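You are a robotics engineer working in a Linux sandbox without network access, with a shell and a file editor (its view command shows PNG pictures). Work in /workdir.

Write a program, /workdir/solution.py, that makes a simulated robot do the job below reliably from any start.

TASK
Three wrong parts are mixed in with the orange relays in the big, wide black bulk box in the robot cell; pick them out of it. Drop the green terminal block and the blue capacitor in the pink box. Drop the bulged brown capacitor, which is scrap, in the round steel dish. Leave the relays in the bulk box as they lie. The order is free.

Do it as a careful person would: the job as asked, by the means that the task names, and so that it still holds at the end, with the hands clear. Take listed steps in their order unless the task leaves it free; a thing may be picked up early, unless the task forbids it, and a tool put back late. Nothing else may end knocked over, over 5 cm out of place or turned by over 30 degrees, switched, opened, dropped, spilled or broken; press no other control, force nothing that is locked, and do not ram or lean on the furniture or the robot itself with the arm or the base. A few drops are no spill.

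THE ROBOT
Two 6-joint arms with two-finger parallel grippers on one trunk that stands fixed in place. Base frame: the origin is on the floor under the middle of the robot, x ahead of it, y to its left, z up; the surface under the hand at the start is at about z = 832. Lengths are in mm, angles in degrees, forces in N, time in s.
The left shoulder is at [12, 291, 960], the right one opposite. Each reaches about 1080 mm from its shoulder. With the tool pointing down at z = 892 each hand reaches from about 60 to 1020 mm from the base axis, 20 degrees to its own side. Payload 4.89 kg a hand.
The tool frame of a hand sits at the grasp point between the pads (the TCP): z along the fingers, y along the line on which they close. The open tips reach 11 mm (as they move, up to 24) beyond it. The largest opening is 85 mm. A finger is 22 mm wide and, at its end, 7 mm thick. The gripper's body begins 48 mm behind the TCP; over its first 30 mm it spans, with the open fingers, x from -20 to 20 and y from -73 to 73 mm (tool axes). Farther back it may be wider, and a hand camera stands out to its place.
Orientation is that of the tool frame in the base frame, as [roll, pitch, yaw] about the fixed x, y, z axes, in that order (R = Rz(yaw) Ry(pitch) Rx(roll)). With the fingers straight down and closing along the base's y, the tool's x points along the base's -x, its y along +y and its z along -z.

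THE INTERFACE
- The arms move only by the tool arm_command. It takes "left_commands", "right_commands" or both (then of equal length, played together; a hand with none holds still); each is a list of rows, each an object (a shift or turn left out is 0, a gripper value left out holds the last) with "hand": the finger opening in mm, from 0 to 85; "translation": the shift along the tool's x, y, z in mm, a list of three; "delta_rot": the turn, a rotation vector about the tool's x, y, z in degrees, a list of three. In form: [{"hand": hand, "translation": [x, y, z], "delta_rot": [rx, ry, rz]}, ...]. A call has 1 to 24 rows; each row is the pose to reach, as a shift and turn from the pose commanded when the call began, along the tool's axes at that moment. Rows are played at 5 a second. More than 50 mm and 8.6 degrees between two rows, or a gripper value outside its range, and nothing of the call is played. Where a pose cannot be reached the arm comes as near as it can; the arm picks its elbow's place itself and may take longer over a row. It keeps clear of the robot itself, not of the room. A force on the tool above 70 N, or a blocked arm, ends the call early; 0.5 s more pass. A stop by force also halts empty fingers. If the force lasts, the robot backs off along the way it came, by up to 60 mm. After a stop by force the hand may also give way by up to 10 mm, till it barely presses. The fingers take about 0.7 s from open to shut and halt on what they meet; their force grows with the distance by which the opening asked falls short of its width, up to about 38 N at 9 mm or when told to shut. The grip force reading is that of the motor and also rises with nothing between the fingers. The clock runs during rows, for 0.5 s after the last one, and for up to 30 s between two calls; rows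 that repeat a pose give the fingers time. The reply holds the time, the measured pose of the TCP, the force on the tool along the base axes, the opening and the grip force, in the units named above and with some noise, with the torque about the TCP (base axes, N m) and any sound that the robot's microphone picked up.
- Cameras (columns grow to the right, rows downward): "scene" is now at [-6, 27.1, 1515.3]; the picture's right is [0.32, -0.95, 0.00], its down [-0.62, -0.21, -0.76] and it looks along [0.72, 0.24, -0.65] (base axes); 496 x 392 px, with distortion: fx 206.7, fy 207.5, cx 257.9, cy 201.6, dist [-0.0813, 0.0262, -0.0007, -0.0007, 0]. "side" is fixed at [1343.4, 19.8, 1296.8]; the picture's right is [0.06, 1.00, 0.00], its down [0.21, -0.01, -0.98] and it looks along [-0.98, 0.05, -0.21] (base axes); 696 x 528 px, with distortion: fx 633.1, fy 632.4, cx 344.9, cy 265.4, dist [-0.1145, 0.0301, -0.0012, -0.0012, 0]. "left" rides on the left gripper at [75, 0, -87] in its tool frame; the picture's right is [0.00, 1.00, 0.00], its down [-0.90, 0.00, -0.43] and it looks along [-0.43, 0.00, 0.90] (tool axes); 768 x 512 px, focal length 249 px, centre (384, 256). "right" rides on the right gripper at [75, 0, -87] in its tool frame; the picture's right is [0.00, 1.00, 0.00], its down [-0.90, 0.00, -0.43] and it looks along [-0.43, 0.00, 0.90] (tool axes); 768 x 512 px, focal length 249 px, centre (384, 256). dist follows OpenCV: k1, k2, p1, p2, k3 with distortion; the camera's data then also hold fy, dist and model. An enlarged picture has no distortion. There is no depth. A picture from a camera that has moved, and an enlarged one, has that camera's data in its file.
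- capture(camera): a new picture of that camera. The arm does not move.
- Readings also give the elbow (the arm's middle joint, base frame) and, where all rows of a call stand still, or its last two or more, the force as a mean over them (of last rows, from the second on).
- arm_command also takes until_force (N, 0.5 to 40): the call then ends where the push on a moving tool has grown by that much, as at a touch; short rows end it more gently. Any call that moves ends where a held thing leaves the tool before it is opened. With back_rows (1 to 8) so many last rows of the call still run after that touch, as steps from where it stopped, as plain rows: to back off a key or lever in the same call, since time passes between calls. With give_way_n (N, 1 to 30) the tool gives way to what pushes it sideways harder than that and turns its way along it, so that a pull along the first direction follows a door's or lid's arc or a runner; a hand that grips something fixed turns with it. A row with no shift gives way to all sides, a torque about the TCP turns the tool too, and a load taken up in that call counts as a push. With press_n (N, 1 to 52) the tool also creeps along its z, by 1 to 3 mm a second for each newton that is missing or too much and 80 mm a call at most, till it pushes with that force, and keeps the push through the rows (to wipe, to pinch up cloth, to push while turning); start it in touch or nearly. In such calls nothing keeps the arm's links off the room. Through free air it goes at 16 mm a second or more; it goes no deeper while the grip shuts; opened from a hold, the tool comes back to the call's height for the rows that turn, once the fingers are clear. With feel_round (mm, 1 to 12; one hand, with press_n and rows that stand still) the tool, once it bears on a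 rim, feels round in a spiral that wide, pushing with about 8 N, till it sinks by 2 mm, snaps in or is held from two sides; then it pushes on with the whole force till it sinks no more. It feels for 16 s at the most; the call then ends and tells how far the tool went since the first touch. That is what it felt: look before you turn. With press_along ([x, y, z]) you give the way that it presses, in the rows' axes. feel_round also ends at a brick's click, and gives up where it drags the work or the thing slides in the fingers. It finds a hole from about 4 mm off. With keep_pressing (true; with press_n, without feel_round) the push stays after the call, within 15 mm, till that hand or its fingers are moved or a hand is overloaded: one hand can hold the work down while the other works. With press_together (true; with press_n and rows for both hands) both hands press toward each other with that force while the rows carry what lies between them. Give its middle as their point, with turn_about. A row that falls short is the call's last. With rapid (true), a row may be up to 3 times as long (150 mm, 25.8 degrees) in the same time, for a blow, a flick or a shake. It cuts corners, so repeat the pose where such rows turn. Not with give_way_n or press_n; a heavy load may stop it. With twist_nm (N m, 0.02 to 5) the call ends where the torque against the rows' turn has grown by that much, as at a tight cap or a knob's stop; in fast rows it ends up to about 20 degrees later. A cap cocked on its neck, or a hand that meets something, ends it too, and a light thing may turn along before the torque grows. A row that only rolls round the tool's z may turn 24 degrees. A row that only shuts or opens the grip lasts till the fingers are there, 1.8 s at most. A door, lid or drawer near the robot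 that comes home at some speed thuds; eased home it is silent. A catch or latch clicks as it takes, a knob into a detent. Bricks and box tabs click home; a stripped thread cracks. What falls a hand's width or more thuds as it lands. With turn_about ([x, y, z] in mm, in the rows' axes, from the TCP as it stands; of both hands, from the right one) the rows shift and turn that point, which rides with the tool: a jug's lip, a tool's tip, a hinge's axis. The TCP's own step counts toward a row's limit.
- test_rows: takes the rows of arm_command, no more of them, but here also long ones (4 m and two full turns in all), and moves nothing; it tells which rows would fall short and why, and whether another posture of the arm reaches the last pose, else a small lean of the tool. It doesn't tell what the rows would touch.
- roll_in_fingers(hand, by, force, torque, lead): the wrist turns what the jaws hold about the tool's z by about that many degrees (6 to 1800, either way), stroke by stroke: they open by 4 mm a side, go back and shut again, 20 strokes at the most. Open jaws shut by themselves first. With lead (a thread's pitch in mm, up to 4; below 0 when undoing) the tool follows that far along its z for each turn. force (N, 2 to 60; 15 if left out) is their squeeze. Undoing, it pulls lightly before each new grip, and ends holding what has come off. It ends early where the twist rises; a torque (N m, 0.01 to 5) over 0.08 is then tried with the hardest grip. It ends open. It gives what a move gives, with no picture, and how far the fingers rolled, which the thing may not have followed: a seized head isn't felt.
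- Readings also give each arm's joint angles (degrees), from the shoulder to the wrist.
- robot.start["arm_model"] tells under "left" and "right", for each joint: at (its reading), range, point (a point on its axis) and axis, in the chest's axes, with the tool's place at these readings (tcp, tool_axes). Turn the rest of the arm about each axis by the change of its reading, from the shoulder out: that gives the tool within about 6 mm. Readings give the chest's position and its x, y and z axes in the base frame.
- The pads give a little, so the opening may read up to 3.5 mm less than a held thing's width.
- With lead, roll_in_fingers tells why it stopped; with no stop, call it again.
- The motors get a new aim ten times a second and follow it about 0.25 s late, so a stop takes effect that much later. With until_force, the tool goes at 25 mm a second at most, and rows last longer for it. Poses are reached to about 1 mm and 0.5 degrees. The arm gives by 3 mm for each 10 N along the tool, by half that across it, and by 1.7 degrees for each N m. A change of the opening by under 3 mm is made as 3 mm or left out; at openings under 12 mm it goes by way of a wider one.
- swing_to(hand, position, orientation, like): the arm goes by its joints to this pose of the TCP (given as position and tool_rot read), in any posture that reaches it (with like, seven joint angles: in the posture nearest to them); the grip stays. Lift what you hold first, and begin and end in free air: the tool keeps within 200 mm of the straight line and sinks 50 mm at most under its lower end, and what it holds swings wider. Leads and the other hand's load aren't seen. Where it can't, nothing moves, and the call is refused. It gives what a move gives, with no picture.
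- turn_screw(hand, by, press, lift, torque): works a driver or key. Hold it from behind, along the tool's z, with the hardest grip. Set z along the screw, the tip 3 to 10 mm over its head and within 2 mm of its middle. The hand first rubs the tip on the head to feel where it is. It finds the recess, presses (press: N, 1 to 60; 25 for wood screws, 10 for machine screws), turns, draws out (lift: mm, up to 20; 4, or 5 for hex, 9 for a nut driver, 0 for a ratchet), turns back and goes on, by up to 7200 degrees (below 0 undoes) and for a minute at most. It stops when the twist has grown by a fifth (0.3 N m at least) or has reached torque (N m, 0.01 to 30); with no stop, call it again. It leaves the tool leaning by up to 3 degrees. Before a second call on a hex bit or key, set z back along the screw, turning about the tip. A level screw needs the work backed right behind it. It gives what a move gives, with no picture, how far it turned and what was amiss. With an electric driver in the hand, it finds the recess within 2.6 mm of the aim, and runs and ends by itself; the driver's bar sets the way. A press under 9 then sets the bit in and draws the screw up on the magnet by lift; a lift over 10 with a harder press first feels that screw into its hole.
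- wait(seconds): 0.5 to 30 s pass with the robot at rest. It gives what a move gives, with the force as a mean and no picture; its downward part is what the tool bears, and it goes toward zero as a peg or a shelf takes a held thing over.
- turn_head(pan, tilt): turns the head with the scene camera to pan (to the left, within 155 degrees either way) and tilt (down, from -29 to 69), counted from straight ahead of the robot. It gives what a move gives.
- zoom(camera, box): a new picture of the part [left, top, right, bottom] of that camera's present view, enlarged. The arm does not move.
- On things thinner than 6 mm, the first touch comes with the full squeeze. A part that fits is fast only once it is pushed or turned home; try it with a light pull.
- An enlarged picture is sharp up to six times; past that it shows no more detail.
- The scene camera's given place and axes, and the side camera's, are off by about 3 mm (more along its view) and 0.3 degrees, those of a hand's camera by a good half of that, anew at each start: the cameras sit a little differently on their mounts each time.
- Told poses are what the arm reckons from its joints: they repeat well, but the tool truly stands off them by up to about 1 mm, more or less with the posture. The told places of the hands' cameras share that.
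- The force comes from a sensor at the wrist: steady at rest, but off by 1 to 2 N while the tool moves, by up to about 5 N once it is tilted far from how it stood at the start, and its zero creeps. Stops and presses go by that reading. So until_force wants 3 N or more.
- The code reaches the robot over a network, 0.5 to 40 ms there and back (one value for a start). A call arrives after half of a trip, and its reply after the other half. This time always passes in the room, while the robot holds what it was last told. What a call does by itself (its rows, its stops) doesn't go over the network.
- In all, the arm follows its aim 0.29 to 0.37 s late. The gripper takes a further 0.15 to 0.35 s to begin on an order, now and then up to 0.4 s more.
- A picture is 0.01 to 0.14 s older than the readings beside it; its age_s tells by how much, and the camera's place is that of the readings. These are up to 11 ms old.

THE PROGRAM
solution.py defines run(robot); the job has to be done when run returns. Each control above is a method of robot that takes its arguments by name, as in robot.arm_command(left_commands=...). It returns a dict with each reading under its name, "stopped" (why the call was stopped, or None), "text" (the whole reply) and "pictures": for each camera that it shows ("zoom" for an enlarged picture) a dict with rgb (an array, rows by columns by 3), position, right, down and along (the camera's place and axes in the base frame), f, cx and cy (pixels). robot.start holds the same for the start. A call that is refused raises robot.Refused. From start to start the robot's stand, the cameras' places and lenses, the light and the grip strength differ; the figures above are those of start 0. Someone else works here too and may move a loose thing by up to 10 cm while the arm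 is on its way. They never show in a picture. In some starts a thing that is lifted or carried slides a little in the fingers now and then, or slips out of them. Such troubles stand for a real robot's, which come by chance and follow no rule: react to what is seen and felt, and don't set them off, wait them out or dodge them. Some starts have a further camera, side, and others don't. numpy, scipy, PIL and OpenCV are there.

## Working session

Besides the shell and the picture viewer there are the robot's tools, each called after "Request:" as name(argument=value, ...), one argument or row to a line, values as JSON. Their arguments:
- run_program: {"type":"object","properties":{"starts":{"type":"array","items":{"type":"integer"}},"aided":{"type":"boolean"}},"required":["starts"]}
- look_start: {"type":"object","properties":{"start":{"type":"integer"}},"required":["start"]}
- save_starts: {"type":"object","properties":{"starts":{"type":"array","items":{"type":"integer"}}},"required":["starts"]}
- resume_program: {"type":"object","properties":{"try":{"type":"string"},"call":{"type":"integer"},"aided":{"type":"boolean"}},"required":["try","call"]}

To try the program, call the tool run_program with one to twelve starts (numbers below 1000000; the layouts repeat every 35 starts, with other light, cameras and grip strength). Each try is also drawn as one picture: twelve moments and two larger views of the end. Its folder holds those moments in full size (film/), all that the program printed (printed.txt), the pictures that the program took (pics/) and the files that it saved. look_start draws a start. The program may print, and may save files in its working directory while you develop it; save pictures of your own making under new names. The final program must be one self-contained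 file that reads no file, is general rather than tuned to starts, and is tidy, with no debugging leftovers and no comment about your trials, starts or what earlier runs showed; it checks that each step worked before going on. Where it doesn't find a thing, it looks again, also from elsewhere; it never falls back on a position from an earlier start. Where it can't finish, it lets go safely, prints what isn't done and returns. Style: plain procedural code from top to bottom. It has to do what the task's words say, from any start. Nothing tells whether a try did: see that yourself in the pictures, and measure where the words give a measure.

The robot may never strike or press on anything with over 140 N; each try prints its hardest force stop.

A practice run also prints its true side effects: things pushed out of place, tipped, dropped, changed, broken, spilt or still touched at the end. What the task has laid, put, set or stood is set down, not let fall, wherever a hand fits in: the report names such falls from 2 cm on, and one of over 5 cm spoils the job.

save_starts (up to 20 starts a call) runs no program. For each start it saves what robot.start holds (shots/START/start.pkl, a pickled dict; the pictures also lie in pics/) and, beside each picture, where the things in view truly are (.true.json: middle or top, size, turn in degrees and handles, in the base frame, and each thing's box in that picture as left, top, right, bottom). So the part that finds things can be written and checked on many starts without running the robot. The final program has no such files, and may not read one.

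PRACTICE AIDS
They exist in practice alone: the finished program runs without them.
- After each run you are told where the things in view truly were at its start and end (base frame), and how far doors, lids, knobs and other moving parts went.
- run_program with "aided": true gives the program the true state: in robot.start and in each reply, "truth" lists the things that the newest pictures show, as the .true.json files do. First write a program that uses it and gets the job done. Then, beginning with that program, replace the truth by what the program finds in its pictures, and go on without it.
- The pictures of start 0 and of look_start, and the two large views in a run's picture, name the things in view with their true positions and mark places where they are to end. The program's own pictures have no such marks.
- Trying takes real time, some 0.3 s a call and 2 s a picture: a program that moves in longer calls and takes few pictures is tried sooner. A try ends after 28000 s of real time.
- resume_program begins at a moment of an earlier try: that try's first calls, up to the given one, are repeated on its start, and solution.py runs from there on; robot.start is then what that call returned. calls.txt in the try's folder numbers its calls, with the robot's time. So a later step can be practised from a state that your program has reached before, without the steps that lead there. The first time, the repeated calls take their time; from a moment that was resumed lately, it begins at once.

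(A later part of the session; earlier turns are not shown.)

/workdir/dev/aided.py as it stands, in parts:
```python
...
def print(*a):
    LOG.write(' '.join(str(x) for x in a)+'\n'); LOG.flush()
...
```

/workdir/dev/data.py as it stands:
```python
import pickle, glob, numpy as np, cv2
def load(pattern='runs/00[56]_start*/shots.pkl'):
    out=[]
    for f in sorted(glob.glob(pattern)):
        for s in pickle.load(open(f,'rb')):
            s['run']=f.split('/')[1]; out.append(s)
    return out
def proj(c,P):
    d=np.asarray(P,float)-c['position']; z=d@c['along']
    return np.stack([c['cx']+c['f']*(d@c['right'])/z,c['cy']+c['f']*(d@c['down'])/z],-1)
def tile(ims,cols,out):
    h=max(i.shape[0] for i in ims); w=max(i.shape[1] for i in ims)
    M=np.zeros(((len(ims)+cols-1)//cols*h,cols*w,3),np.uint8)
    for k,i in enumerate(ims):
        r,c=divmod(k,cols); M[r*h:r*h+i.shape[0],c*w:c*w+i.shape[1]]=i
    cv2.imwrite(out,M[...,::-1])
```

```bash
cd /workdir; cat > dev/p1_head.py <<'E'
"""Pick the three wrong parts out of the relays' bulk box and sort them.

The left arm does the work with its own camera; a feeder beside the bulk box bars the right arm's way.
Lengths are in mm and angles in degrees. A pose is [x, y, z, yaw, lean_x, lean_y]: the place of the TCP,
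the hand's turn about the vertical, and how far the fingers lean toward the base's x and y.
"""
from itertools import product

import cv2
import numpy as np
from scipy.spatial.transform import Rotation

GREEN, BLUE, BROWN = "green terminal block", "blue capacitor", "bulged brown capacitor"
BULK, PINK, DISH = "black bulk box", "pink box", "steel dish"
RELAY = "orange relay"
JOB = {GREEN: PINK, BLUE: PINK, BROWN: DISH}

# Each way in which a thing can rest: its form, then its length, width and height.
CAPACITOR = [("roller", 28, 18, 18), ("drum", 18, 18, 28)]
SHAPES = {
    GREEN: [("block", 23, 19, 13), ("block", 23, 13, 19), ("block", 19, 13, 23)],
    BLUE: CAPACITOR,
    BROWN: CAPACITOR,
    BULK: [("tub", 280, 240, 85)],
    PINK: [("tub", 100, 100, 50)],
    DISH: [("drum", 91, 91, 50)],
}
RELAY_HEIGHT = 15
# Of each vessel: corner radius, the inside's inset at the rim and at the floor, and the depth.
WALLS = {BULK: (12, 5, 9, 81), PINK: (11, 4, 7, 47), DISH: (45, 3, 8, 46)}
# Hue range, least saturation and least brightness, after white balance.
COLOURS = {
    GREEN: (100, 160, 0.2, 0.18),
    BLUE: (185, 220, 0.24, 0.2),
    RELAY: (10, 42, 0.36, 0.15),
    PINK: (315, 360, 0.13, 0.25),
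}

UP = np.array([0.0, 0.0, 1.0])
FINGERS_DOWN = np.diag([-1.0, 1.0, -1.0])
CAMERA_IN_TOOL = np.array([75.0, 0.0, -87.0])
E
cat > dev/p2_hand.py <<'E'


# ---------------------------------------------------------------- the hand and the arm

def turn(yaw):
    """Rotation matrices about the vertical."""
    return Rotation.from_rotvec(np.multiply.outer(yaw, UP), degrees=True).as_matrix()


def tool_axes(poses):
    """The tool's axes, as matrix columns, for one pose or many."""
    lean = np.stack([poses[..., 5], -poses[..., 4], 0 * poses[..., 4]], -1)
    return Rotation.from_rotvec(lean, degrees=True).as_matrix() @ turn(poses[..., 3]) @ FINGERS_DOWN


def measured_axes(reading, side):
    return Rotation.from_euler("xyz", reading[side + "_tool_rot"], degrees=True).as_matrix()


def present_pose(cell):
    """The left hand's measured pose; its yaw is counted the way the wrist joint has turned."""
    now = cell["now"]
    axes = measured_axes(now, "left")
    slope = axes[:2, 2] / max(np.linalg.norm(axes[:2, 2]), 1e-9)
    lean = slope * np.degrees(np.arccos(np.clip(-axes[2, 2], -1, 1)))
    rest = axes.T @ tool_axes(np.array([0, 0, 0, 0, *lean]))
    yaw = np.degrees(np.arctan2(rest[1, 0], rest[0, 0]))
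    joints = now["left_joint angles"]
    yaw += 360 * round((joints[6] - joints[0] - yaw) / 360)
    return np.array([*now["left_position"], yaw, *lean])


def measure_arm(start):
    """Base point and link lengths of the left arm."""
    model = start["arm_model"]["left"]
    joints, tcp = np.array(model["point"]), np.array(model["tcp"])
    across = np.array(model["axis"][1])
    in_plane = joints - np.outer(joints @ across, across)
    return {
        "base": joints[0] + start["chest position"],
        "length": np.linalg.norm(in_plane[3] - in_plane[1]) + np.linalg.norm(in_plane[4] - in_plane[3]),
        "offset": (joints[0] - joints[5]) @ across,
        "wrist": abs((joints[6] - joints[5]) @ model["axis"][5]),
        "hand": (tcp - joints[5]) @ np.array(model["tool_axes"])[:, 2],
    }


def reachable(cell, poses):
    """Which poses the left arm takes with its elbow still bent and its wrist short of the stops."""
    arm = cell["arm"]
    fingers = tool_axes(poses)[..., 2]
    wrist = poses[..., :3] - arm["hand"] * fingers - arm["base"]
    radius = np.maximum(np.linalg.norm(wrist[..., :2], axis=-1), arm["offset"])
    bearing = np.degrees(np.arctan2(wrist[..., 1], wrist[..., 0]) + np.arcsin(arm["offset"] / radius))
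    ahead, across = turn(bearing)[..., 0], turn(bearing)[..., 1]
    link = np.cross(fingers, across)
    end = wrist - arm["wrist"] * link / np.linalg.norm(link, axis=-1, keepdims=True)
    stretch = np.hypot((end * ahead).sum(-1), end[..., 2]) / arm["length"]
    return (stretch > 0.45) & (stretch < 0.988) & (abs(poses[..., 3] - bearing) < 163)


def finger_length(opening):
    """How far the tips reach beyond the TCP."""
    return np.interp(opening, [25, 34, 50, 70, 85], [23.7, 23, 21, 16, 11])


def loft(spacing, *sections):
    """Points on a body that runs through rectangular sections (z, x0, x1, y0, y1)."""
    points = []
    for first, last in zip(sections, sections[1:]):
        for z, x0, x1, y0, y1 in np.linspace(first, last, int(abs(last[0] - first[0]) / spacing) + 2):
            xs = np.linspace(x0, x1, int((x1 - x0) / spacing) + 2)
            ys = np.linspace(y0, y1, int((y1 - y0) / spacing) + 2)[1:-1]
            points += [(x, y, z) for x in xs for y in (y0, y1)] + [(x, y, z) for y in ys for x in (x0, x1)]
    return np.array(points)


def hand_pieces(opening):
    """Convex pieces of the hand as points in the tool frame; the first two are the fingertips."""
    tip, gap = finger_length(opening), opening / 2
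    pivot = np.interp(opening, [18, 85], [-65, -85])
    jaw = [
        loft(3, (tip, -11, 11, gap, gap + 7), (tip - 10, -11, 11, gap, gap + 14)),
        loft(7, (tip - 10, -11, 11, gap, gap + 14), (tip - 36, -11, 11, gap, gap + 14)),
        loft(9, (tip - 34, -20, 20, gap, gap + 11), (-75, -20, 20, 4, 22)),
        loft(7, (tip - 40, -14, 14, gap + 4, gap + 27), (tip - 47, -14, 14, gap + 4, gap + 32),
             (pivot, -14, 14, 48, 69), (pivot - 9, -14, 14, 48, 69)),
    ]
    body = [
        loft(12, (-48, -20, 20, -20, 20), (-80, -22, 22, -43, 43), (-98, -38, 38, -40, 40)),
        loft(25, (-98, -38, 38, -40, 40), (-190, -40, 40, -40, 40), (-290, -50, 50, -50, 50)),
        loft(10, (-80, -60, -36, -20, 20), (-122, -60, -36, -20, 20)),
        loft(7, (-81, 83, 87, -15, 15), (-91, 60, 91, -15, 15), (-107, 66, 98, -15, 15)),
    ]
    return [piece * [1, side, 1] for piece in jaw for side in (1, -1)] + body


def in_base(poses, points):
    """Points of the tool frame in the base frame, for one pose or many."""
    return points @ np.swapaxes(tool_axes(poses), -1, -2) + poses[..., None, :3]
E
cat > dev/p3_see.py <<'E'


# ---------------------------------------------------------------- seeing

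def project(view, points):
    """Pixel column and row of points, and their depth."""
    rays = np.asarray(points) - view["position"]
    depth = rays @ view["along"]
    scale = view["f"] / np.maximum(depth, 1)
    return view["cx"] + scale * (rays @ view["right"]), view["cy"] + scale * (rays @ view["down"]), depth


def at_level(view, points, level):
    """Where the camera's rays through points meet a level plane."""
    rays = np.asarray(points) - view["position"]
    return view["position"] + rays * ((level - view["position"][2]) / rays[..., 2])[..., None]


def crossing(first, first_point, second, second_point):
    """The point on the first camera's ray that comes nearest to the second camera's ray."""
    rays = np.column_stack([first_point - first["position"], second["position"] - second_point])
    along = np.linalg.lstsq(rays, second["position"] - first["position"], rcond=None)[0]
    return first["position"] + along[0] * rays[:, 0]


def white_point(rgb):
    """The camera's colour cast, from the grey machinery that fills a wide picture."""
    pixels = rgb.reshape(-1, 3)[::5].astype(np.float32)
    high, low = pixels.max(1), pixels.min(1)
    grey = pixels[(high > 70) & (high < 235) & (low > 0.65 * high)]
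    return np.median(grey / grey.mean(1, keepdims=True), 0) if len(grey) else np.ones(3, np.float32)


def prepare(picture, white, pose, opening):
    """Add to a picture its balanced colours and the mask of what the hand leaves in view."""
    view = dict(picture)
    rgb = cv2.GaussianBlur(view["rgb"].astype(np.float32) / (255 * white), (0, 0), 0.7)
    view["hue"], view["sat"], view["val"] = cv2.split(cv2.cvtColor(rgb, cv2.COLOR_RGB2HSV))
    free = np.ones(rgb.shape[:2], np.uint8)
    for piece in hand_pieces(opening)[:9]:
        column, row, depth = project(view, in_base(pose, piece))
        corners = np.column_stack([column, row])[depth > 5].round().astype(np.int32)
        cv2.fillConvexPoly(free, cv2.convexHull(corners), 0)
    view["free"] = cv2.erode(free, disc(view["f"] / 100)) > 0
    return view


def disc(radius):
    size = 2 * max(1, round(radius)) + 1
    return cv2.getStructuringElement(cv2.MORPH_ELLIPSE, (size, size))


def coloured(view, name, level):
    """Mask of the pixels that have a thing's colour; level is about the height where it lies."""
    if name == BULK:
        grey = np.percentile(view["val"][view["free"]], 95)
        return (view["val"] < 0.38 * grey) | (view["sat"] > 0.3)
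    low, high, saturation, brightness = COLOURS[RELAY if name == BROWN else name]
    mask = (view["hue"] >= low) & (view["hue"] <= high) & (view["sat"] > saturation)
    mask &= (view["val"] > brightness) & view["free"]
    if name != BROWN or not mask.any():
        return mask
    # Brown has the relays' hue, but lacks their wide bright faces.
    per_mm = view["f"] / (view["position"][2] - level)
    bright = mask & (view["val"] > max(0.5, 0.72 * np.percentile(view["val"][mask], 80)))
    faces = cv2.morphologyEx(bright.astype(np.uint8), cv2.MORPH_OPEN, disc(4 * per_mm))
    return mask & (cv2.dilate(faces, disc(1.5 * per_mm)) == 0)


def evidence(view, name, level):
    """Per pixel: 1 where it shows the thing's colour, -1 where it does not, 0 where it is hidden."""
    if name not in view:
        votes = np.full(view["val"].shape, -1, np.float32)
        if name in (BLUE, BROWN):
            votes[(view["sat"] < 0.36) & (view["val"] > 0.6)] = 0.3   # the white stripe and the gloss
        votes[coloured(view, name, level)] = 1
        view[name] = votes * view["free"]
    return view[name]


def from_above(view, image, centre, half, step):
    """Resample an image on the level square round centre: rows run along x, columns along y."""
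    offsets = np.arange(-round(half / step), round(half / step) + 1) * step
    x, y = np.meshgrid(offsets, offsets, indexing="ij")
    column, row, _ = project(view, centre + np.stack([x, y, 0 * x], -1))
    return cv2.remap(image, column.astype(np.float32), row.astype(np.float32), cv2.INTER_LINEAR)


def faces_of(shape):
    """The outlines of a shape's two ends, about its middle."""
    form, length, width, height = shape
    angles = np.radians(np.arange(0, 360, 15) + 7.5)
    cos, sin, one = np.cos(angles), np.sin(angles), np.ones(len(angles))
    if form == "roller":
        return [np.column_stack([end * one * length, cos * width, sin * height]) / 2 for end in (1, -1)]
    if form == "drum":
        return [np.column_stack([cos * length, sin * width, end * one * height]) / 2 for end in (1, -1)]
    corner, taper = (11, 4) if form == "tub" else (0, 0)
    rim = np.column_stack([np.sign(cos) * (length / 2 - corner) + corner * cos,
                           np.sign(sin) * (width / 2 - corner) + corner * sin, one * height / 2])
    return [rim, rim * [1, 1, -1] - taper * np.column_stack([np.sign(cos), np.sign(sin), 0 * one])]


def stencil(view, thing, half, step):
    """The coloured part of a thing as the view shows it, on the grid of from_above."""
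    centre, middle = thing["centre"], round(half / step)
    ends = [centre + face @ turn(thing["yaw"]).T for face in faces_of(thing["shape"])]
    flat = [np.int32(16 * ((at_level(view, end, centre[2]) - centre)[:, 1::-1] / step + middle)) for end in ends]
    image = np.zeros((2 * middle + 1, 2 * middle + 1), np.uint8)
    cv2.fillConvexPoly(image, cv2.convexHull(np.vstack(flat)), 1, shift=4)
    if thing["shape"][0] in ("roller", "drum"):
        for end, outline in zip(ends, flat):
            if (view["position"] - end.mean(0)) @ (end.mean(0) - centre) > 0:
                cv2.fillConvexPoly(image, cv2.convexHull(outline), 0, shift=4)
    return image.astype(np.float32)


def match(view, name, centre, spread, like=None):
    """Fit a thing's outline to one view, at centre's level and within spread of it.

    With like, its way of resting is kept and its yaw only trimmed. The result's fit is the overlap of
    outline and colour, from 0 to 1; seen is the share of the outline that the view could show.
    """
    size = max(SHAPES[name][0][1:])
    step, half = size ** 0.5 / 11, 0.95 * size
    votes = from_above(view, evidence(view, name, centre[2]), centre, half + spread, step)
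    best = {"score": -np.inf}

    def attempt(shape, yaw):
        thing = {"name": name, "shape": shape, "yaw": yaw, "centre": centre}
        outline = stencil(view, thing, half, step)
        scores = cv2.GaussianBlur(cv2.matchTemplate(votes, outline, cv2.TM_CCORR), (0, 0), 1.5)
        peak = np.array(np.unravel_index(scores.argmax(), scores.shape))
        if scores.max() > best["score"]:
            shift = np.append((peak - (len(scores) - 1) / 2) * step, 0)
            best.update(thing, centre=centre + shift, score=scores.max(), outline=outline, peak=peak)

    for shape in [] if like else SHAPES[name]:
        for yaw in [0] if shape[0] == "drum" else range(-90, 90, 10):
            attempt(shape, yaw)
    shape, yaw = (like or best)["shape"], (like or best)["yaw"]
    for trim in (0, -1, 1, -2, 2, -3.5, 3.5, -5, 5, -7, 7):
        attempt(shape, yaw + trim)
    inside, (row, column) = best.pop("outline") > 0, best.pop("peak")
    patch = votes[row:row + len(inside), column:column + len(inside)]
    fringe = (cv2.dilate(inside.astype(np.uint8), disc(0.2 * size / step)) > 0) & ~inside
    own, shown = patch > 0.65, inside & (patch != 0)
    covered = (own & inside).sum() + min((~own & inside & (patch > 0)).sum(), (own & inside).sum())
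    best["fit"] = covered / max(shown.sum() + (own & fringe).sum(), 1)
    best["seen"] = shown.sum() / max(inside.sum(), 1)
    return best


def in_stereo(name, top, side, centre, spread):
    """Fit a thing near centre in two views: the top one gives its place, the other one its height."""
    thing = match(top, name, centre, spread)
    for _ in range(2):
        other = match(side, name, thing["centre"], spread, thing)
        thing = match(top, name, crossing(top, thing["centre"], side, other["centre"]), spread / 2, thing)
    return dict(thing, fit=min(thing["fit"], other["fit"] + 0.15), seen=min(thing["seen"], other["seen"]))


def sightings(name, top, side, level):
    """Everything in two views that could be the coloured thing, the best fit first."""
    _, length, width, _ = SHAPES[name][0]
    radius = width / 4 * top["f"] / (top["position"][2] - level)
    mask = cv2.morphologyEx((evidence(top, name, level) == 1).astype(np.uint8), cv2.MORPH_CLOSE, disc(radius))
    mask = cv2.morphologyEx(mask, cv2.MORPH_OPEN, disc(radius / 2))
    _, _, stats, middles = cv2.connectedComponentsWithStats(mask)
    agreement = cv2.blur(evidence(side, name, level), (round(width * side["f"] / 330),) * 2)
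    levels = level + np.arange(-140.0, 80.0, 2)
    things = []
    for blob in 1 + np.argsort(-stats[1:, cv2.CC_STAT_AREA])[:8]:
        ray = ((middles[blob, 0] - top["cx"]) * top["right"] + (middles[blob, 1] - top["cy"]) * top["down"]
               + top["f"] * top["along"])
        if ray[2] > -0.5 * np.linalg.norm(ray):
            continue
        points = at_level(top, np.tile(top["position"] + ray, (len(levels), 1)), levels)
        column, row, _ = project(side, points)
        votes = cv2.remap(agreement, np.float32([column]), np.float32([row]), cv2.INTER_LINEAR, borderValue=-1)[0]
        if votes.max() > 0.1:
            things.append(in_stereo(name, top, side, points[(votes - abs(levels - level) / 500).argmax()], length / 2))
    return sorted(things, key=lambda thing: -thing["fit"])


def relay_heap(first, second, ahead):
    """The middle of the relays: on the level where the orange of two views coincides best."""
    best = (0, None)
    for level in np.arange(first["position"][2] - 650, first["position"][2] - 150, 4):
        centre = np.append(ahead, level)
        one, two = (from_above(view, np.float32(coloured(view, RELAY, level)), centre, 450, 3) for view in (first, second))
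        shared = cv2.blur(one * two, (61, 61))
        score = shared.max() * (one * two).sum() / max((one + two).sum(), 1)
        if score > best[0] and shared.max() > 0.04:
            best = (score, centre + np.append(np.argwhere(shared > 0.8 * shared.max()).mean(0) * 3 - 450, 0))
    return best[1]


def find_dish(views, centre, spread, heights):
    """Find the dish by its round rim, within spread of centre, with its middle at one of the heights."""
    shape, step = SHAPES[DISH][0], 1.5
    x, y = np.mgrid[-34:35, -34:35] * step
    ring = np.exp(-((np.hypot(x, y) - shape[1] / 2 + 0.5) / 1.2) ** 2)
    ring = (ring / ring.sum() * np.exp(2j * np.arctan2(y, x))).astype(np.complex64)
    best = {"fit": -1}
    for height in heights:
        rim, scores = np.array([*centre[:2], height + shape[3] / 2]), 0
        for view in views:
            grey = cv2.GaussianBlur(np.log(view["val"] + 0.1), (0, 0), view["f"] / 400)
            flat = from_above(view, grey, rim, spread + 51, step)
            free = cv2.erode(from_above(view, np.float32(view["free"]), rim, spread + 51, step), disc(2))
            slope = cv2.Sobel(flat, cv2.CV_32F, 0, 1) + 1j * cv2.Sobel(flat, cv2.CV_32F, 1, 0)
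            edges = (free * slope ** 2 / (abs(slope) ** 2 + 0.03)).astype(np.complex64)
            scores += sum(cv2.matchTemplate(part(edges).copy(), part(ring).copy(), cv2.TM_CCORR)
                          for part in (np.real, np.imag)) / len(views)
        if scores.max() > best["fit"]:
            shift = (np.array(np.unravel_index(scores.argmax(), scores.shape)) - (len(scores) - 1) / 2) * step
            best = {"name": DISH, "shape": shape, "yaw": 0, "fit": scores.max(), "seen": 1,
                    "centre": np.array([*(centre[:2] + shift), height])}
    return best
E
cat dev/p1_head.py dev/p2_hand.py dev/p3_see.py > dev/sol.py
cat > dev/t1.py <<'E'
import sys,time; sys.path.insert(0,'dev')
from data import *
import sol
from sol import *
np.set_printoptions(precision=1,suppress=True,linewidth=200)
NM={GREEN:GREEN,BLUE:BLUE,BROWN:BROWN,BULK:BULK,PINK:'pink antistatic box',DISH:DISH}
def topose(p,R):
    cell={'now':{'left_position':p,'left_tool_rot':Rotation.from_matrix(R).as_euler('xyz',degrees=True),'left_joint angles':[0]*7}}
    q=present_pose(cell); assert np.abs(tool_axes(q)-R).max()<1e-6; return q
def V(s,white): return prepare(s['pic'],white,topose(*s['pose']),s['w'])
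def tr(s,n): return [t for t in s['truth'] if t['name']==NM[n]][0]
def show(n,th,s): return '%s d=%s yaw %.0f %s fit %.2f seen %.2f'%(n[:5],th['centre']-tr(s,n)['centre'],th['yaw'],th['shape'][0][:3],th['fit'],th['seen'])
if __name__=='__main__':
  L=load('runs/007_start*/shots.pkl')
  for run in sorted(set(s['run'] for s in L)):
    S={}
    for s in L:
        if s['run']==run: S.setdefault(s['tag'],s)
    w=white_point(S['over']['pic']['rgb'])
    a,b=V(S['over'],w),V(S['over2'],w)
    t=time.time(); heap=relay_heap(a,b,np.array([650,0.])); t1=time.time()
    box=in_stereo(BULK,b,a,heap+[0,0,28],90); t2=time.time()
    pk=sightings(PINK,a,b,heap[2]+30); t3=time.time()
    d=find_dish([a,b],heap,450,heap[2]+np.arange(-20,70,4)); t4=time.time()
    print(run,heap,show(BULK,box,S['over']),'|',show(PINK,pk[0],S['over']) if pk else None,'|',show(DISH,d,S['over']),np.diff([t,t1,t2,t3,t4]))
E
python3 dev/t1.py
```

```text
007_start15 [ 728.  -177.3  947.4] black d=[ 0.5 -2.9 15.2] yaw 0 tub fit 0.85 seen 0.83 | pink  d=[-2.7 -0.  -2.6] yaw -92 tub fit 0.97 seen 0.62 | steel d=[-1.5  0.7 -1.6] yaw 0 dru fit 0.84 seen 1.00 [3.3 1.7 0.8 7.7]
007_start16 [ 730.6 -179.1  946.8] black d=[1.3 1.1 3.9] yaw -1 tub fit 0.86 seen 0.83 | pink  d=[-1.  -0.8  0.7] yaw -92 tub fit 0.97 seen 0.61 | steel d=[ 2.6  1.9 -2.2] yaw 0 dru fit 0.90 seen 1.00 [3.4 1.4 0.6 9.8]
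007_start17 [ 727.5 -181.3  947. ] black d=[-0.2 -2.6 13.3] yaw -1 tub fit 0.84 seen 0.83 | pink  d=[-3.4 -2.3  0.9] yaw -91 tub fit 0.96 seen 0.61 | steel d=[-0.5 -0.3 -2. ] yaw 0 dru fit 0.89 seen 1.00 [3.8 1.5 0.8 8.1]
007_start18 [ 728.  -177.2  947.2] black d=[-3.5 -3.4 17. ] yaw 1 tub fit 0.84 seen 0.83 | pink  d=[-2.6 -1.4 -0.7] yaw -92 tub fit 0.97 seen 0.62 | steel d=[ 1.5  2.3 -5.8] yaw 0 dru fit 0.90 seen 1.00 [2.7 1.2 0.4 6.6]
007_start19 [ 728.  -179.3  947.4] black d=[ 3.5 -0.5 11.6] yaw -2 tub fit 0.86 seen 0.82 | pink  d=[-1.  -2.7 -0.5] yaw -93 tub fit 0.97 seen 0.61 | steel d=[ 1.5 -1.3 -1.6] yaw 0 dru fit 0.90 seen 1.00 [2.8 0.9 0.6 6.7]
007_start20 [ 729.9 -179.3  947.1] black d=[-2.7 -1.7  9.3] yaw -1 tub fit 0.83 seen 0.83 | pink  d=[-3.9 -0.7 -1. ] yaw -92 tub fit 0.97 seen 0.63 | steel d=[-1.1  0.2 -1.9] yaw 0 dru fit 0.90 seen 1.00 [2.3 1.  0.7 6.3]
007_start21 [ 728.9 -177.7  951.2] black d=[ 6.1 -0.5 14.6] yaw -2 tub fit 0.87 seen 0.81 | pink  d=[-1.1 -1.7  1.1] yaw -91 tub fit 0.97 seen 0.60 | steel d=[ 2.4  0.3 -1.8] yaw 0 dru fit 0.90 seen 1.00 [2.3 1.3 0.4 6. ]
007_start22 [ 730.1 -179.5  947. ] black d=[ 3.1 -0.2  3.4] yaw -1 tub fit 0.86 seen 0.83 | pink  d=[-2.9 -2.4 -3. ] yaw -92 tub fit 0.96 seen 0.65 | steel d=[ 0.6 -0.  -6. ] yaw 0 dru fit 0.90 seen 1.00 [3.4 1.  0.5 8.4]
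007_start23 [ 726.5 -179.7  950.8] black d=[-2.1  0.7  9.4] yaw -1 tub fit 0.86 seen 0.83 | pink  d=[-5.3 -2.7  2.7] yaw -92 tub fit 0.97 seen 0.63 | steel d=[-3.  -0.2  1.8] yaw 0 dru fit 0.90 seen 1.00 [2.7 1.  0.5 9. ]
007_start24 [ 728.1 -179.6  950.7] black d=[ 3.6 -2.4 11.6] yaw -1 tub fit 0.85 seen 0.82 | pink  d=[ 1.6 -3.1  0.6] yaw -91 tub fit 0.97 seen 0.59 | steel d=[ 4.6 -0.1 -2.3] yaw 0 dru fit 0.92 seen 1.00 [3.9 1.3 0.7 8. ]
007_start25 [ 731.4 -178.7  947.3] black d=[-3.2 -2.5 14.6] yaw -1 tub fit 0.84 seen 0.83 | pink  d=[-6.3  0.2 -0.6] yaw -92 tub fit 0.97 seen 0.68 | steel d=[-2.6  0.8 -1.7] yaw 0 dru fit 0.89 seen 1.00 [2.7 1.2 0.8 8.6]
007_start26 [ 728.3 -178.1  950.6] black d=[-0.8 -0.1  9.6] yaw -1 tub fit 0.85 seen 0.83 | pink  d=[-2.5 -2.5  2.6] yaw -93 tub fit 0.97 seen 0.60 | steel d=[ 1.8  1.4 -2.4] yaw 0 dru fit 0.91 seen 1.00 [ 4.6  1.6  0.8 10.1]
```

```bash
cd /workdir; ls; ls dev; cat dev/p1_head.py dev/p2_hand.py
```

```text
dev
pics
runs
shots
solution.py
start0
aided.py
data.py
p1_head.py
p2_hand.py
p3_see.py
sol.py
t1.py
"""Pick the three wrong parts out of the relays' bulk box and sort them.

The left arm does the work with its own camera; a feeder beside the bulk box bars the right arm's way.
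Lengths are in mm and angles in degrees. A pose is [x, y, z, yaw, lean_x, lean_y]: the place of the TCP,
the hand's turn about the vertical, and how far the fingers lean toward the base's x and y.
"""
from itertools import product

import cv2
import numpy as np
from scipy.spatial.transform import Rotation

GREEN, BLUE, BROWN = "green terminal block", "blue capacitor", "bulged brown capacitor"
BULK, PINK, DISH = "black bulk box", "pink box", "steel dish"
RELAY = "orange relay"
JOB = {GREEN: PINK, BLUE: PINK, BROWN: DISH}

# Each way in which a thing can rest: its form, then its length, width and height.
CAPACITOR = [("roller", 28, 18, 18), ("drum", 18, 18, 28)]
SHAPES = {
    GREEN: [("block", 23, 19, 13), ("block", 23, 13, 19), ("block", 19, 13, 23)],
    BLUE: CAPACITOR,
    BROWN: CAPACITOR,
    BULK: [("tub", 280, 240, 85)],
    PINK: [("tub", 100, 100, 50)],
    DISH: [("drum", 91, 91, 50)],
}
RELAY_HEIGHT = 15
# Of each vessel: corner radius, the inside's inset at the rim and at the floor, and the depth.
WALLS = {BULK: (12, 5, 9, 81), PINK: (11, 4, 7, 47), DISH: (45, 3, 8, 46)}
# Hue range, least saturation and least brightness, after white balance.
COLOURS = {
    GREEN: (100, 160, 0.2, 0.18),
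    BLUE: (185, 220, 0.24, 0.2),
    RELAY: (10, 42, 0.36, 0.15),
    PINK: (315, 360, 0.13, 0.25),
}

UP = np.array([0.0, 0.0, 1.0])
FINGERS_DOWN = np.diag([-1.0, 1.0, -1.0])
CAMERA_IN_TOOL = np.array([75.0, 0.0, -87.0])


# ---------------------------------------------------------------- the hand and the arm

def turn(yaw):
    """Rotation matrices about the vertical."""
    return Rotation.from_rotvec(np.multiply.outer(yaw, UP), degrees=True).as_matrix()


def tool_axes(poses):
    """The tool's axes, as matrix columns, for one pose or many."""
    lean = np.stack([poses[..., 5], -poses[..., 4], 0 * poses[..., 4]], -1)
    return Rotation.from_rotvec(lean, degrees=True).as_matrix() @ turn(poses[..., 3]) @ FINGERS_DOWN


def measured_axes(reading, side):
    return Rotation.from_euler("xyz", reading[side + "_tool_rot"], degrees=True).as_matrix()


def present_pose(cell):
    """The left hand's measured pose; its yaw is counted the way the wrist joint has turned."""
    now = cell["now"]
    axes = measured_axes(now, "left")
    slope = axes[:2, 2] / max(np.linalg.norm(axes[:2, 2]), 1e-9)
    lean = slope * np.degrees(np.arccos(np.clip(-axes[2, 2], -1, 1)))
    rest = axes.T @ tool_axes(np.array([0, 0, 0, 0, *lean]))
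    yaw = np.degrees(np.arctan2(rest[1, 0], rest[0, 0]))
    joints = now["left_joint angles"]
    yaw += 360 * round((joints[6] - joints[0] - yaw) / 360)
    return np.array([*now["left_position"], yaw, *lean])


def measure_arm(start):
    """Base point and link lengths of the left arm."""
    model = start["arm_model"]["left"]
    joints, tcp = np.array(model["point"]), np.array(model["tcp"])
    across = np.array(model["axis"][1])
    in_plane = joints - np.outer(joints @ across, across)
    return {
        "base": joints[0] + start["chest position"],
        "length": np.linalg.norm(in_plane[3] - in_plane[1]) + np.linalg.norm(in_plane[4] - in_plane[3]),
        "offset": (joints[0] - joints[5]) @ across,
        "wrist": abs((joints[6] - joints[5]) @ model["axis"][5]),
        "hand": (tcp - joints[5]) @ np.array(model["tool_axes"])[:, 2],
    }


def reachable(cell, poses):
    """Which poses the left arm takes with its elbow still bent and its wrist short of the stops."""
    arm = cell["arm"]
    fingers = tool_axes(poses)[..., 2]
    wrist = poses[..., :3] - arm["hand"] * fingers - arm["base"]
    radius = np.maximum(np.linalg.norm(wrist[..., :2], axis=-1), arm["offset"])
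    bearing = np.degrees(np.arctan2(wrist[..., 1], wrist[..., 0]) + np.arcsin(arm["offset"] / radius))
    ahead, across = turn(bearing)[..., 0], turn(bearing)[..., 1]
    link = np.cross(fingers, across)
    end = wrist - arm["wrist"] * link / np.linalg.norm(link, axis=-1, keepdims=True)
    stretch = np.hypot((end * ahead).sum(-1), end[..., 2]) / arm["length"]
    return (stretch > 0.45) & (stretch < 0.988) & (abs(poses[..., 3] - bearing) < 163)


def finger_length(opening):
    """How far the tips reach beyond the TCP."""
    return np.interp(opening, [25, 34, 50, 70, 85], [23.7, 23, 21, 16, 11])


def loft(spacing, *sections):
    """Points on a body that runs through rectangular sections (z, x0, x1, y0, y1)."""
    points = []
    for first, last in zip(sections, sections[1:]):
        for z, x0, x1, y0, y1 in np.linspace(first, last, int(abs(last[0] - first[0]) / spacing) + 2):
            xs = np.linspace(x0, x1, int((x1 - x0) / spacing) + 2)
            ys = np.linspace(y0, y1, int((y1 - y0) / spacing) + 2)[1:-1]
            points += [(x, y, z) for x in xs for y in (y0, y1)] + [(x, y, z) for y in ys for x in (x0, x1)]
    return np.array(points)


def hand_pieces(opening):
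    """Convex pieces of the hand as points in the tool frame; the first two are the fingertips."""
    tip, gap = finger_length(opening), opening / 2
    pivot = np.interp(opening, [18, 85], [-65, -85])
    jaw = [
        loft(3, (tip, -11, 11, gap, gap + 7), (tip - 10, -11, 11, gap, gap + 14)),
        loft(7, (tip - 10, -11, 11, gap, gap + 14), (tip - 36, -11, 11, gap, gap + 14)),
        loft(9, (tip - 34, -20, 20, gap, gap + 11), (-75, -20, 20, 4, 22)),
        loft(7, (tip - 40, -14, 14, gap + 4, gap + 27), (tip - 47, -14, 14, gap + 4, gap + 32),
             (pivot, -14, 14, 48, 69), (pivot - 9, -14, 14, 48, 69)),
    ]
    body = [
        loft(12, (-48, -20, 20, -20, 20), (-80, -22, 22, -43, 43), (-98, -38, 38, -40, 40)),
        loft(25, (-98, -38, 38, -40, 40), (-190, -40, 40, -40, 40), (-290, -50, 50, -50, 50)),
        loft(10, (-80, -60, -36, -20, 20), (-122, -60, -36, -20, 20)),
        loft(7, (-81, 83, 87, -15, 15), (-91, 60, 91, -15, 15), (-107, 66, 98, -15, 15)),
    ]
    return [piece * [1, side, 1] for piece in jaw for side in (1, -1)] + body


def in_base(poses, points):
    """Points of the tool frame in the base frame, for one pose or many."""
    return points @ np.swapaxes(tool_axes(poses), -1, -2) + poses[..., None, :3]
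```

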